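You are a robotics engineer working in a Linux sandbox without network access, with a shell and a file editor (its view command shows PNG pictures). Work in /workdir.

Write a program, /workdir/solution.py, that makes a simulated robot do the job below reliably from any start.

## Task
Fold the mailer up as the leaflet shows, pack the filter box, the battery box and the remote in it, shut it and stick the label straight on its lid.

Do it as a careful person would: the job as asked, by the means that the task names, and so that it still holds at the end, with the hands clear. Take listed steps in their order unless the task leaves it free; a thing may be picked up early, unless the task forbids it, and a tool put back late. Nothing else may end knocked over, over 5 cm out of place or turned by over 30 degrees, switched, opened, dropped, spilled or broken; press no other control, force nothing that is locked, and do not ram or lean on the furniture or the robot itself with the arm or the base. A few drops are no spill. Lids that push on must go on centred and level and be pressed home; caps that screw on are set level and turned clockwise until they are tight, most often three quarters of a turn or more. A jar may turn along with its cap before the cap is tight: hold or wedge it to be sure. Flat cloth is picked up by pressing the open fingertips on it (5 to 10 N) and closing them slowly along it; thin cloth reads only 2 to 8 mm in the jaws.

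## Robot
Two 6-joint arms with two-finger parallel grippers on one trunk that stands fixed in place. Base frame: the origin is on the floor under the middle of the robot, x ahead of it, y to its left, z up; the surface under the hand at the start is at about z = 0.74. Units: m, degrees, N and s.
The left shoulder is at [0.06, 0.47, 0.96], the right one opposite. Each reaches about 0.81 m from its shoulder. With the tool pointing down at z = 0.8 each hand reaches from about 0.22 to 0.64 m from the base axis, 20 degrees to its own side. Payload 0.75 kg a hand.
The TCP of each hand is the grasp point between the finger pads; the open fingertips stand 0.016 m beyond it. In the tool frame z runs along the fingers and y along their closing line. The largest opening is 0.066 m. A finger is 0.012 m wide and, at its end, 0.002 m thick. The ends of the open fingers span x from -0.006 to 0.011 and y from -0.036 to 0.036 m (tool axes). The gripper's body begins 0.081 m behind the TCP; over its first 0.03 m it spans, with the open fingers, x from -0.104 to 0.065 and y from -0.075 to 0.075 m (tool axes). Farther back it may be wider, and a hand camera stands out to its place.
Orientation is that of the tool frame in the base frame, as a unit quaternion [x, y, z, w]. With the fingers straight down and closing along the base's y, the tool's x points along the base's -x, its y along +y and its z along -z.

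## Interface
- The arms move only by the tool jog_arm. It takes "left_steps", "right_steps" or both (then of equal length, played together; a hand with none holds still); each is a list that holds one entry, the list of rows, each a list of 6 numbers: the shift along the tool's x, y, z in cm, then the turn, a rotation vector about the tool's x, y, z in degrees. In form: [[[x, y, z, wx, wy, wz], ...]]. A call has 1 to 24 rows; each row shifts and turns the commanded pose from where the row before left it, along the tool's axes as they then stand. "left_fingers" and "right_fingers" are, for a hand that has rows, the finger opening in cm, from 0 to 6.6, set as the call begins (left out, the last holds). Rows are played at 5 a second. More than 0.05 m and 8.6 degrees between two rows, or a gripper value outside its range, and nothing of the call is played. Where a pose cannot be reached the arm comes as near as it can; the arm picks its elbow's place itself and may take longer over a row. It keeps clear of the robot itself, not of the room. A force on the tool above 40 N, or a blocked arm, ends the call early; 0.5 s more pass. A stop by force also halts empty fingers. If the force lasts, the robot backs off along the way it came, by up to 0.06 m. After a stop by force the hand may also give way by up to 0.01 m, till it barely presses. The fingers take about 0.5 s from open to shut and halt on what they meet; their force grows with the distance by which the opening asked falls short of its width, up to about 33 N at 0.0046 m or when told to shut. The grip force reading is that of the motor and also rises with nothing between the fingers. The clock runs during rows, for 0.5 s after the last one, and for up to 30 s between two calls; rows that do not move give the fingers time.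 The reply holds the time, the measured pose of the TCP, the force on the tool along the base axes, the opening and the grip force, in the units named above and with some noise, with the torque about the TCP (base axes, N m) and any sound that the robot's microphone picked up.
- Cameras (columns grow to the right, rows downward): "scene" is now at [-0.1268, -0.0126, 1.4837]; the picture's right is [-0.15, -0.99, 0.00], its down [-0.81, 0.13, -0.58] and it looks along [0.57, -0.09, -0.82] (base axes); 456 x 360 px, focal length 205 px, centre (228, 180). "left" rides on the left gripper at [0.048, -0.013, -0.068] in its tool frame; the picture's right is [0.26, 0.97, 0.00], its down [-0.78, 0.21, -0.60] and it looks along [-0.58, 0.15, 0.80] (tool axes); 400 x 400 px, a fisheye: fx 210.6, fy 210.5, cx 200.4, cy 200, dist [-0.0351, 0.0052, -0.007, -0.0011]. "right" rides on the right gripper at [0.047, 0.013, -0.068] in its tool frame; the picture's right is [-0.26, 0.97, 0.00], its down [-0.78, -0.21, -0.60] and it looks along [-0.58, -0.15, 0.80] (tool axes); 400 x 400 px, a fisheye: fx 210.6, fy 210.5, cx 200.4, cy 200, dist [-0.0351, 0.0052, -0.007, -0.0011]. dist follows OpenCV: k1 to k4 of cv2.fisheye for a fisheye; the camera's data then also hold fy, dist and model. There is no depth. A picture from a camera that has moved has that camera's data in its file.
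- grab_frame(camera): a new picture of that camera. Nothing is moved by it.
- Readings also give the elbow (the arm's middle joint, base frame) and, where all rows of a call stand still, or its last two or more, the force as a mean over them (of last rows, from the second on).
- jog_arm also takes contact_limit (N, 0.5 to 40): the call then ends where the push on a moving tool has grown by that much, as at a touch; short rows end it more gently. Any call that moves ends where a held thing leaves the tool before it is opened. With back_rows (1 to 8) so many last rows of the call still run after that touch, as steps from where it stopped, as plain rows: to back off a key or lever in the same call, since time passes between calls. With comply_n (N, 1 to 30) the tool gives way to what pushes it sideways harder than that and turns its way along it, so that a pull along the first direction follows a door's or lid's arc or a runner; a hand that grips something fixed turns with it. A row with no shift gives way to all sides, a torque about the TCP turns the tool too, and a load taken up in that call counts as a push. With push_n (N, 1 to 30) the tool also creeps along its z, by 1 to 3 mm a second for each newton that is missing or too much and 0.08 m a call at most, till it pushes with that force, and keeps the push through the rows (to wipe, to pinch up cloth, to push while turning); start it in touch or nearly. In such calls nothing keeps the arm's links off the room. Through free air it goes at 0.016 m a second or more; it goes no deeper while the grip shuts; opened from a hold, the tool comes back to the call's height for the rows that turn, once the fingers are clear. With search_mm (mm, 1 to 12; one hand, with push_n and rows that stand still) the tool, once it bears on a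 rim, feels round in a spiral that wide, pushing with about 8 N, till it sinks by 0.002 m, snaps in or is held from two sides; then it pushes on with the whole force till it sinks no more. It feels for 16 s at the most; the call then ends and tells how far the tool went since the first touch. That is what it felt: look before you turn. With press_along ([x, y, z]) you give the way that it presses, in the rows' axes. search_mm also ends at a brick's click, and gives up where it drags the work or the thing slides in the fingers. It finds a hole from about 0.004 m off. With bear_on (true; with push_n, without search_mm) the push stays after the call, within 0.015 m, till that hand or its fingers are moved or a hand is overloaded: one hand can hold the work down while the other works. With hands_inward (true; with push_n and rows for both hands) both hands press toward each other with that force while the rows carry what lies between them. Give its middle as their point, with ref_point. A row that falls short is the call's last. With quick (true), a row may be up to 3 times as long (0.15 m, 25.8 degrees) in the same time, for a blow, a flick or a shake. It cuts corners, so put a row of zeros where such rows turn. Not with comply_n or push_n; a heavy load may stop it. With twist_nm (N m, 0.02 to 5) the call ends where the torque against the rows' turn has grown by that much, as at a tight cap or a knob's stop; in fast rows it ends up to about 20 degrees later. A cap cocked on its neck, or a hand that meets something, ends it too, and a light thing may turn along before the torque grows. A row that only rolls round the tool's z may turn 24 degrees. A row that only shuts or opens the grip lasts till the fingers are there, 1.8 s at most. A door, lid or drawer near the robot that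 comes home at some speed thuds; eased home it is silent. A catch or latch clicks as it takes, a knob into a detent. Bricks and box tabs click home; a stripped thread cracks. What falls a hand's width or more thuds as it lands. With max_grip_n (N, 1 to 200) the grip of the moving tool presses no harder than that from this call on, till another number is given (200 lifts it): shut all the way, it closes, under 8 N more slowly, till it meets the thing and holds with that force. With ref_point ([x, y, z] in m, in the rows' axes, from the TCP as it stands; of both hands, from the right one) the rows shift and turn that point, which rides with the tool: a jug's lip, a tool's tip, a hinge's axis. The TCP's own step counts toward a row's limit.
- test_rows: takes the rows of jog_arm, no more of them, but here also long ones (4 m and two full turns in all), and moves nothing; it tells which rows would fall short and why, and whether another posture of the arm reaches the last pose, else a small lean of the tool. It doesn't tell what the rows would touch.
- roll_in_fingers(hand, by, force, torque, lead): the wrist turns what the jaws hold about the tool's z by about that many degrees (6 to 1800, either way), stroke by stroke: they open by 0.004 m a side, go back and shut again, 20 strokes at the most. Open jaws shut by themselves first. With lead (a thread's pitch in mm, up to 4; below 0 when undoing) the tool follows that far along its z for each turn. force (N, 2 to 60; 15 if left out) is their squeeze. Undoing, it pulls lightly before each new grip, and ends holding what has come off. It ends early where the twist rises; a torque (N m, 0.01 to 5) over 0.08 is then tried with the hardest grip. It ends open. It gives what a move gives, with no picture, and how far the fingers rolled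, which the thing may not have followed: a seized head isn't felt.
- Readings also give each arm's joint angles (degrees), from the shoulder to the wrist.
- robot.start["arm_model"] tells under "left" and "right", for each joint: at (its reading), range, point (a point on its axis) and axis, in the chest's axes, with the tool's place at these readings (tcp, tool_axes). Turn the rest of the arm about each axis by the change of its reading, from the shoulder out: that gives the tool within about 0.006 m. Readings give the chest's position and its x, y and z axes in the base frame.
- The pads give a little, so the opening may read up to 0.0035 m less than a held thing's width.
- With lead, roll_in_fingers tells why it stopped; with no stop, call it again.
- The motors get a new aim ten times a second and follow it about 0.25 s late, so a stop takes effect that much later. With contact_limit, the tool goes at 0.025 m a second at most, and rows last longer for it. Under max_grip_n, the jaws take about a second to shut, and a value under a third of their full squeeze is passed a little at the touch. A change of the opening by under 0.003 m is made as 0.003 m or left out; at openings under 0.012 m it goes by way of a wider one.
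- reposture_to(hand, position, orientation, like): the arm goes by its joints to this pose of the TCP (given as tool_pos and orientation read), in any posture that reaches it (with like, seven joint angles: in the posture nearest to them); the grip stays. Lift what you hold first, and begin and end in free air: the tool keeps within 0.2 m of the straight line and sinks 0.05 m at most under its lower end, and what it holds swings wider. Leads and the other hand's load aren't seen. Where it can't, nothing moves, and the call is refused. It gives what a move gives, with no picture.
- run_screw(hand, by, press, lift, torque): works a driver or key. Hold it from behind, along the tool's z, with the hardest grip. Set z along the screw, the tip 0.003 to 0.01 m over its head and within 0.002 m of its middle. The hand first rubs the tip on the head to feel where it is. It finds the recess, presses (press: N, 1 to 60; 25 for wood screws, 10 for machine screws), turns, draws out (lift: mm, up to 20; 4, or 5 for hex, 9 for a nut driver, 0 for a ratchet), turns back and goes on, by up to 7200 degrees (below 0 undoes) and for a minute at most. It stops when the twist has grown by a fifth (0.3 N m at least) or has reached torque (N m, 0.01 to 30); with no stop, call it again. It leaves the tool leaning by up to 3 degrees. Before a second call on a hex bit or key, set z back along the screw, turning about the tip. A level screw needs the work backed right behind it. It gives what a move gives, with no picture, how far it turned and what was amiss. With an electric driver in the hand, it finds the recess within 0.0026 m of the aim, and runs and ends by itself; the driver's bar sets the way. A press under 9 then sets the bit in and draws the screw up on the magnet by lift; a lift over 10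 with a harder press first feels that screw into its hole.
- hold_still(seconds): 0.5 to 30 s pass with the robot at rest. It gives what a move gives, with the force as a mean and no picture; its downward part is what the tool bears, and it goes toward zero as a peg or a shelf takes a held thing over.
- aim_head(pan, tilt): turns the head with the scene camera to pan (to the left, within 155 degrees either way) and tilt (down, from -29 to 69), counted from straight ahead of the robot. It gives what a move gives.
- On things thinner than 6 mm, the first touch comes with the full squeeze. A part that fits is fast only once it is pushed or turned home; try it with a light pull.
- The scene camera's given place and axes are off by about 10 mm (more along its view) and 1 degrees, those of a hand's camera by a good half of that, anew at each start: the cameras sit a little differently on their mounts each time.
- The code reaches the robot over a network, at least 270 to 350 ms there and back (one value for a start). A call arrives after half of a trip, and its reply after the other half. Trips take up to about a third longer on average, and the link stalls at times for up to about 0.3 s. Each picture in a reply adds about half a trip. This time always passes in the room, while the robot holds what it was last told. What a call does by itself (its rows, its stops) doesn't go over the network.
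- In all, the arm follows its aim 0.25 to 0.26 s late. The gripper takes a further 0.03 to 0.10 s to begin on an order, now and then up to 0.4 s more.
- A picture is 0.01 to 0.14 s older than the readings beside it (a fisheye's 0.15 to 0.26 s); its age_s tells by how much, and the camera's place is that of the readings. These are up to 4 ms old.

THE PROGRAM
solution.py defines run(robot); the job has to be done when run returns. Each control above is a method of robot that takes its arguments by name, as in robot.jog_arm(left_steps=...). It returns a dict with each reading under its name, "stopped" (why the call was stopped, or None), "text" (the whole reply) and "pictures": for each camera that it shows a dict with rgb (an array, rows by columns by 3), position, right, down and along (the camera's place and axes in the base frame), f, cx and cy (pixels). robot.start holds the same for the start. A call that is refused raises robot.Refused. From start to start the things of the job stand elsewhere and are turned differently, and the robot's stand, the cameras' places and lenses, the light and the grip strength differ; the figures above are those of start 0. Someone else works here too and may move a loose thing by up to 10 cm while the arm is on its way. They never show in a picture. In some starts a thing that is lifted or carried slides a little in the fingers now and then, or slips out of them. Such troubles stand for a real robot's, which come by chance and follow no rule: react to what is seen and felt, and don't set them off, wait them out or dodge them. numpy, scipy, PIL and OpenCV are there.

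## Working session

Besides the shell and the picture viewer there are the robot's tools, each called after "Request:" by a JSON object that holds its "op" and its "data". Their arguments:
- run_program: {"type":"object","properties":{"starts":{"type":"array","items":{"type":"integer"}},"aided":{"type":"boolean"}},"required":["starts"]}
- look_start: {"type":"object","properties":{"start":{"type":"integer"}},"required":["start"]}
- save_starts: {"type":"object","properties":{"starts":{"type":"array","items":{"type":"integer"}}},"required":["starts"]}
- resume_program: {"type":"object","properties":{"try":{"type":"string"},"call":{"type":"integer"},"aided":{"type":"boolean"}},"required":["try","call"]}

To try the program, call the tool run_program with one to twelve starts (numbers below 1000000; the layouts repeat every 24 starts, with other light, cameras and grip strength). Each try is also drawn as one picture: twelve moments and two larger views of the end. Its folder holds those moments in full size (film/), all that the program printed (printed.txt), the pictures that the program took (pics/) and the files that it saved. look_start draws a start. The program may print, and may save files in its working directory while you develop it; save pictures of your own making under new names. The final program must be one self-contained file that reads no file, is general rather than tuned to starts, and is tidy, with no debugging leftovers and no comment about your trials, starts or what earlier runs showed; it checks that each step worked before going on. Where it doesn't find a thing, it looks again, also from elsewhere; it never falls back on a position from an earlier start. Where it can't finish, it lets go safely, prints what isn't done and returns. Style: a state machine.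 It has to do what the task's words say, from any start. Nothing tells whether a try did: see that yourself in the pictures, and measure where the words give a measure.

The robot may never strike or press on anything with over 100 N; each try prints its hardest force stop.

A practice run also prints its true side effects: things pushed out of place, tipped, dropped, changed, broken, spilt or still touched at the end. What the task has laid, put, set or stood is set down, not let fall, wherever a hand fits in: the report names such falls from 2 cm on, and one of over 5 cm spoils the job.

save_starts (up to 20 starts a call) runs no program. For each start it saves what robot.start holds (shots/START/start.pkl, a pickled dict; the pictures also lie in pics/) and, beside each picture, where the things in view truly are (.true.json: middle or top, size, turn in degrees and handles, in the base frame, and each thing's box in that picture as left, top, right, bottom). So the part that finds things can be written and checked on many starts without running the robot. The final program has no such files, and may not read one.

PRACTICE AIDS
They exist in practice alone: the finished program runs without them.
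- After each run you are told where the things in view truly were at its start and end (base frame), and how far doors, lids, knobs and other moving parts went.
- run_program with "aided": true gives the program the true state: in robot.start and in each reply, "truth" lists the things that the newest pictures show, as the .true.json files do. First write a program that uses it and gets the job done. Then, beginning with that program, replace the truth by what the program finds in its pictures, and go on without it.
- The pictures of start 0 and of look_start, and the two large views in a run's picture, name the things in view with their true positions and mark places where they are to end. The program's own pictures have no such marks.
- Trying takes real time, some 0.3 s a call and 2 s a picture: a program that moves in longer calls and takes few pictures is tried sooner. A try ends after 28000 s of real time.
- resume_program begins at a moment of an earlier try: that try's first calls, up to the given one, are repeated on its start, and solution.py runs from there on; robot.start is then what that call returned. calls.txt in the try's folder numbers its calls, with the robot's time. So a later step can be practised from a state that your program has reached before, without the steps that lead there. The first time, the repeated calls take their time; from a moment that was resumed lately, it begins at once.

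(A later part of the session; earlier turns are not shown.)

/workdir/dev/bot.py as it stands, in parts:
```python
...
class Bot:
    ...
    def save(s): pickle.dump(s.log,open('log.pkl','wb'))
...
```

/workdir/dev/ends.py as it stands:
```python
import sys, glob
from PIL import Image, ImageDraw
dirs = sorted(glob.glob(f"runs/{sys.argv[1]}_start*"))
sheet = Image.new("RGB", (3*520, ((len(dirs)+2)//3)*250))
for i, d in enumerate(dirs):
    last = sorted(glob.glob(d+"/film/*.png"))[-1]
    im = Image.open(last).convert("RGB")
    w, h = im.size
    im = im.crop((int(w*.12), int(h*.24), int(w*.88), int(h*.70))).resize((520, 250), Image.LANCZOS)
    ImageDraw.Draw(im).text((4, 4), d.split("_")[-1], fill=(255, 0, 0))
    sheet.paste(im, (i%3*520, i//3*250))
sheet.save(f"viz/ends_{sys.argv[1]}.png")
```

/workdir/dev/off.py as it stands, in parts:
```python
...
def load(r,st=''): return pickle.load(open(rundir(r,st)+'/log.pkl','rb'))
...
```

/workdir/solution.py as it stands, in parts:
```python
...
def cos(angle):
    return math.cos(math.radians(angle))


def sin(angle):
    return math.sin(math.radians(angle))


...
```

```bash
cd /workdir && python3 dev/ends.py 085 && python3 - <<'E'
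import math
# start: label xy, label turn, right outer xy, left outer xy, lid xy  (from the run's report)
d={317:((367,1),-77,(388,-73),(343,98),(366,12)),319:((365,-14),-77,(385,-87),(344,85),(365,-1)),
320:((374,-36),-76,(393,-109),(352,64),(373,-22)),321:((377,-2),-77,(395,-72),(351,100),(373,14)),
322:((364,-2),-76,(384,-74),(340,97),(362,12)),323:((372,-10),-78,(389,-85),(349,87),(369,1)),
324:((381,-14),-74,(402,-84),(357,87),(380,1)),325:((371,-7),-77,(390,-75),(348,97),(369,11)),
326:((365,-11),-76,(384,-81),(344,91),(364,5)),327:((368,-13),-74,(390,-86),(346,85),(368,0)),
328:((365,-13),-77,(384,-82),(343,90),(364,4)),329:((373,-15),-75,(391,-85),(348,87),(370,1))}
for s,(l,t,r,le,lid) in d.items():
    a=math.atan2(r[1]-le[1],r[0]-le[0]); dx,dy=l[0]-lid[0],l[1]-lid[1]
    print(s,'skew %.1f deg'%(t-math.degrees(a)),'along %.0f across %.0f mm'%(dx*math.cos(a)+dy*math.sin(a),-dx*math.sin(a)+dy*math.cos(a)))
E
for d in runs/085_start*; do cmp $d/solution.py solution.py; done; grep -h . runs/085_start*/printed.txt | sort | uniq -c; grep . runs/084_start*/printed.txt | grep -v "is folded"; ls runs/085_start317/pics | tail -45
```

```text
317 skew -1.7 deg along 11 across -2 mm
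319 skew -0.4 deg along 13 across -3 mm
320 skew 0.7 deg along 14 across -2 mm
321 skew -1.3 deg along 16 across -0 mm
322 skew -0.4 deg along 14 across -2 mm
323 skew -1.1 deg along 11 across 0 mm
324 skew 1.3 deg along 15 across -3 mm
325 skew -0.7 deg along 18 across -2 mm
326 skew 0.9 deg along 16 across -3 mm
327 skew 1.6 deg along 13 across -3 mm
328 skew -0.4 deg along 17 across -3 mm
329 skew 1.0 deg along 16 across -1 mm
     12 The mailer is folded, packed, shut and labelled.
runs/084_start210/printed.txt:Trying to pick up the battery box: the battery box has been moved.
runs/084_start211/printed.txt:Trying to pick up the battery box: the battery box has been moved.
runs/084_start212/printed.txt:Trying to pick up the remote: the remote slipped out of the fingers.
runs/084_start214/printed.txt:Trying to lift the front wall: the fingers missed the front edge.
runs/084_start214/printed.txt:Trying to lift the front wall: the fingers missed the front edge.
runs/084_start214/printed.txt:Trying to lift the front wall: the blank has been moved.
runs/084_start217/printed.txt:Trying to pick up the battery box: the battery box has been moved.
runs/084_start222/printed.txt:Trying to press the right wall down: an arm was stopped: stopped in row 5 (right hand): the force on the tool passed its limit at 40 N (the readings are from after the stop); the commanded pose is now the measured one.
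runs/084_start222/printed.txt:Trying to pick up the remote: the remote has been moved.
606_left.png
607_right.json
607_right.png
608_scene.json
608_scene.png
609_left.json
609_left.png
610_right.json
610_right.png
613_scene.json
613_scene.png
614_left.json
614_left.png
615_right.json
615_right.png
620_scene.json
620_scene.png
621_left.json
621_left.png
622_right.json
622_right.png
636_scene.json
636_scene.png
637_left.json
637_left.png
638_right.json
638_right.png
640_right.json
640_right.png
642_right.json
642_right.png
644_right.json
644_right.png
655_scene.json
655_scene.png
656_left.json
656_left.png
657_right.json
657_right.png
685_scene.json
685_scene.png
686_left.json
686_left.png
687_right.json
687_right.png
```

View /workdir/viz/ends_085.png

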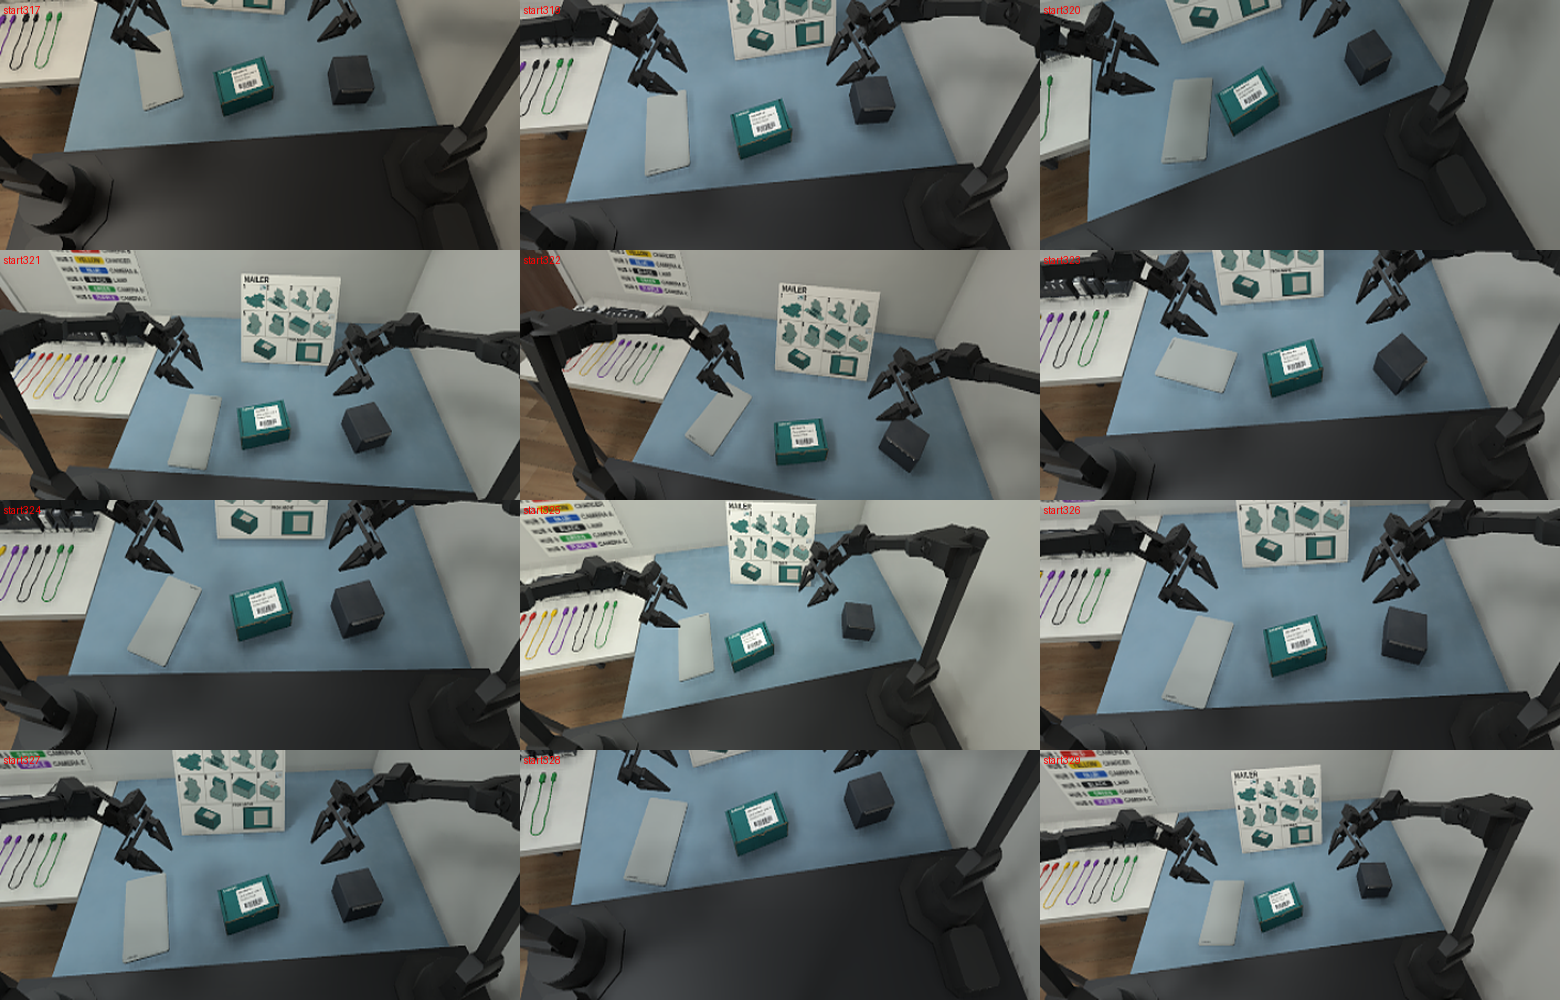

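```bash
cd /workdir && python3 - <<'E'
import glob, json, numpy as np
from PIL import Image, ImageDraw
dirs = sorted(glob.glob("runs/08[45]_start*"))
sheet = Image.new("RGB", (6*260, 4*260))
for i, d in enumerate(dirs):
    p = sorted(glob.glob(d+"/pics/*_scene.png"))[-11]
    c = json.load(open(p[:-4]+".json"))
    if "position" not in c:
        c = json.load(open(sorted(glob.glob(d+"/pics/*_scene.json"))[0]))
    v = np.array([0.368, 0.012, 0.78]) - c["position"]
    u = c["cx"] + c["f"]*(v@c["right"])/(v@c["along"]); w = c["cy"] + c["f"]*(v@c["down"])/(v@c["along"])
    im = Image.open(p).convert("RGB").crop((int(u-32), int(w-32), int(u+32), int(w+32))).resize((260, 260), Image.LANCZOS).point(lambda x: 255*(x/255)**0.7)
    ImageDraw.Draw(im).text((4, 4), d.split("_")[-1], fill=(255, 0, 0))
    sheet.paste(im, (i%6*260, i//6*260))
sheet.save("viz/packed.png")
E
```

```text
(no output)
```

View /workdir/viz/packed.png

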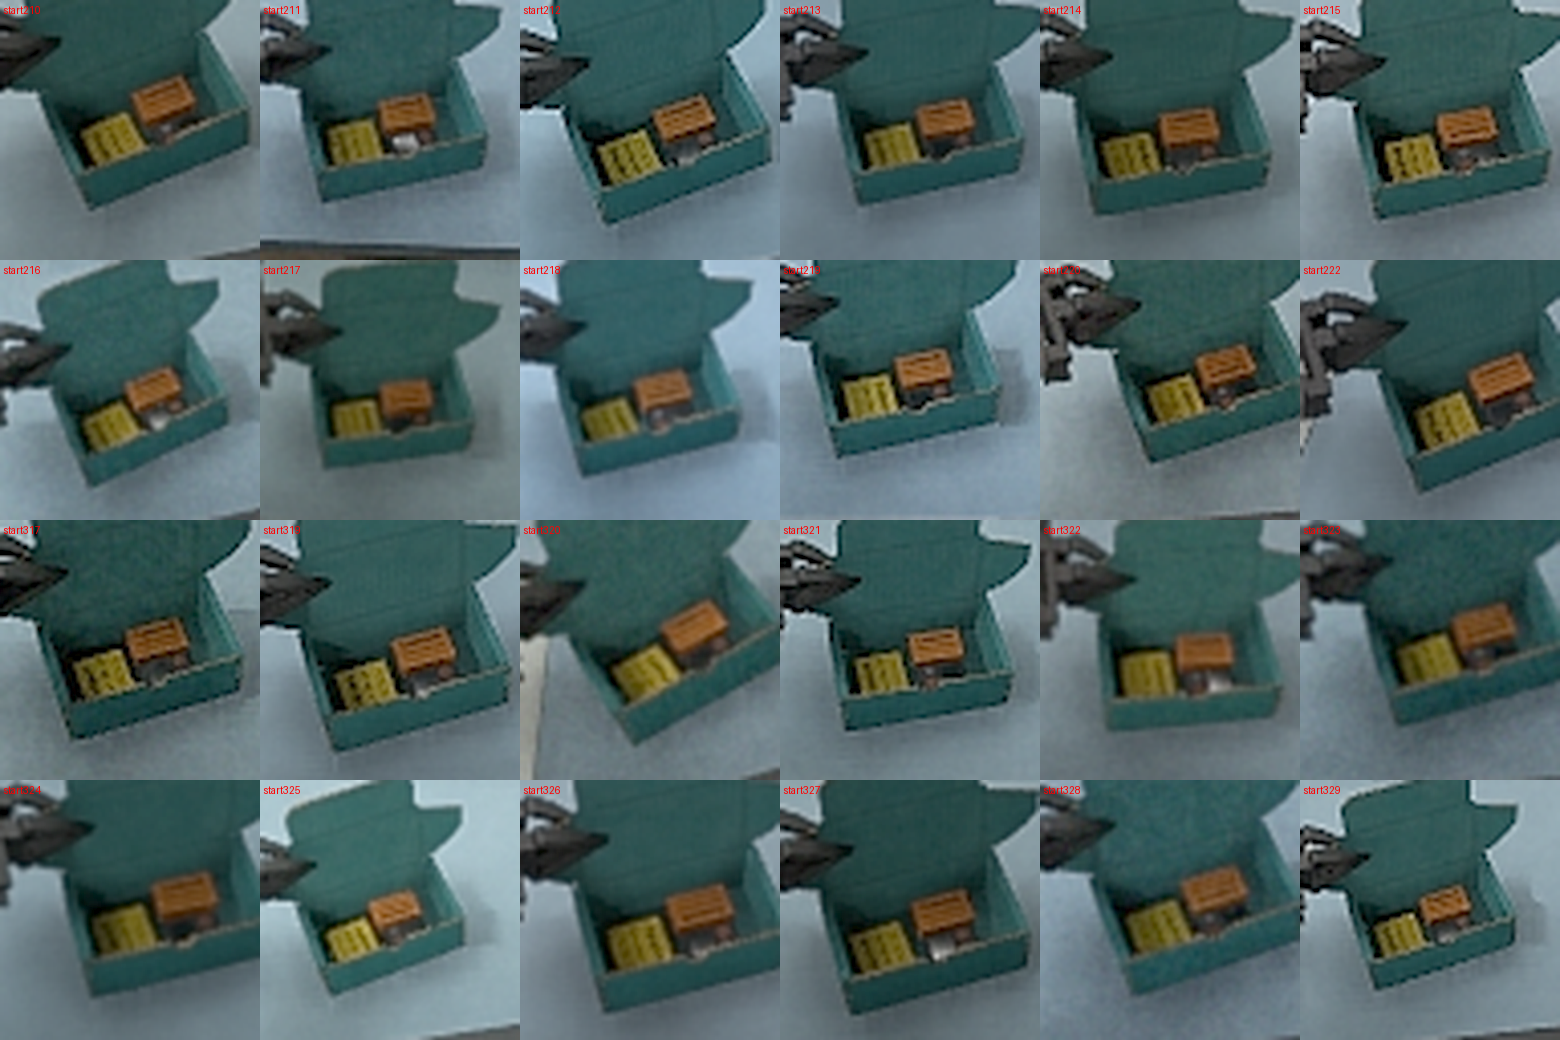

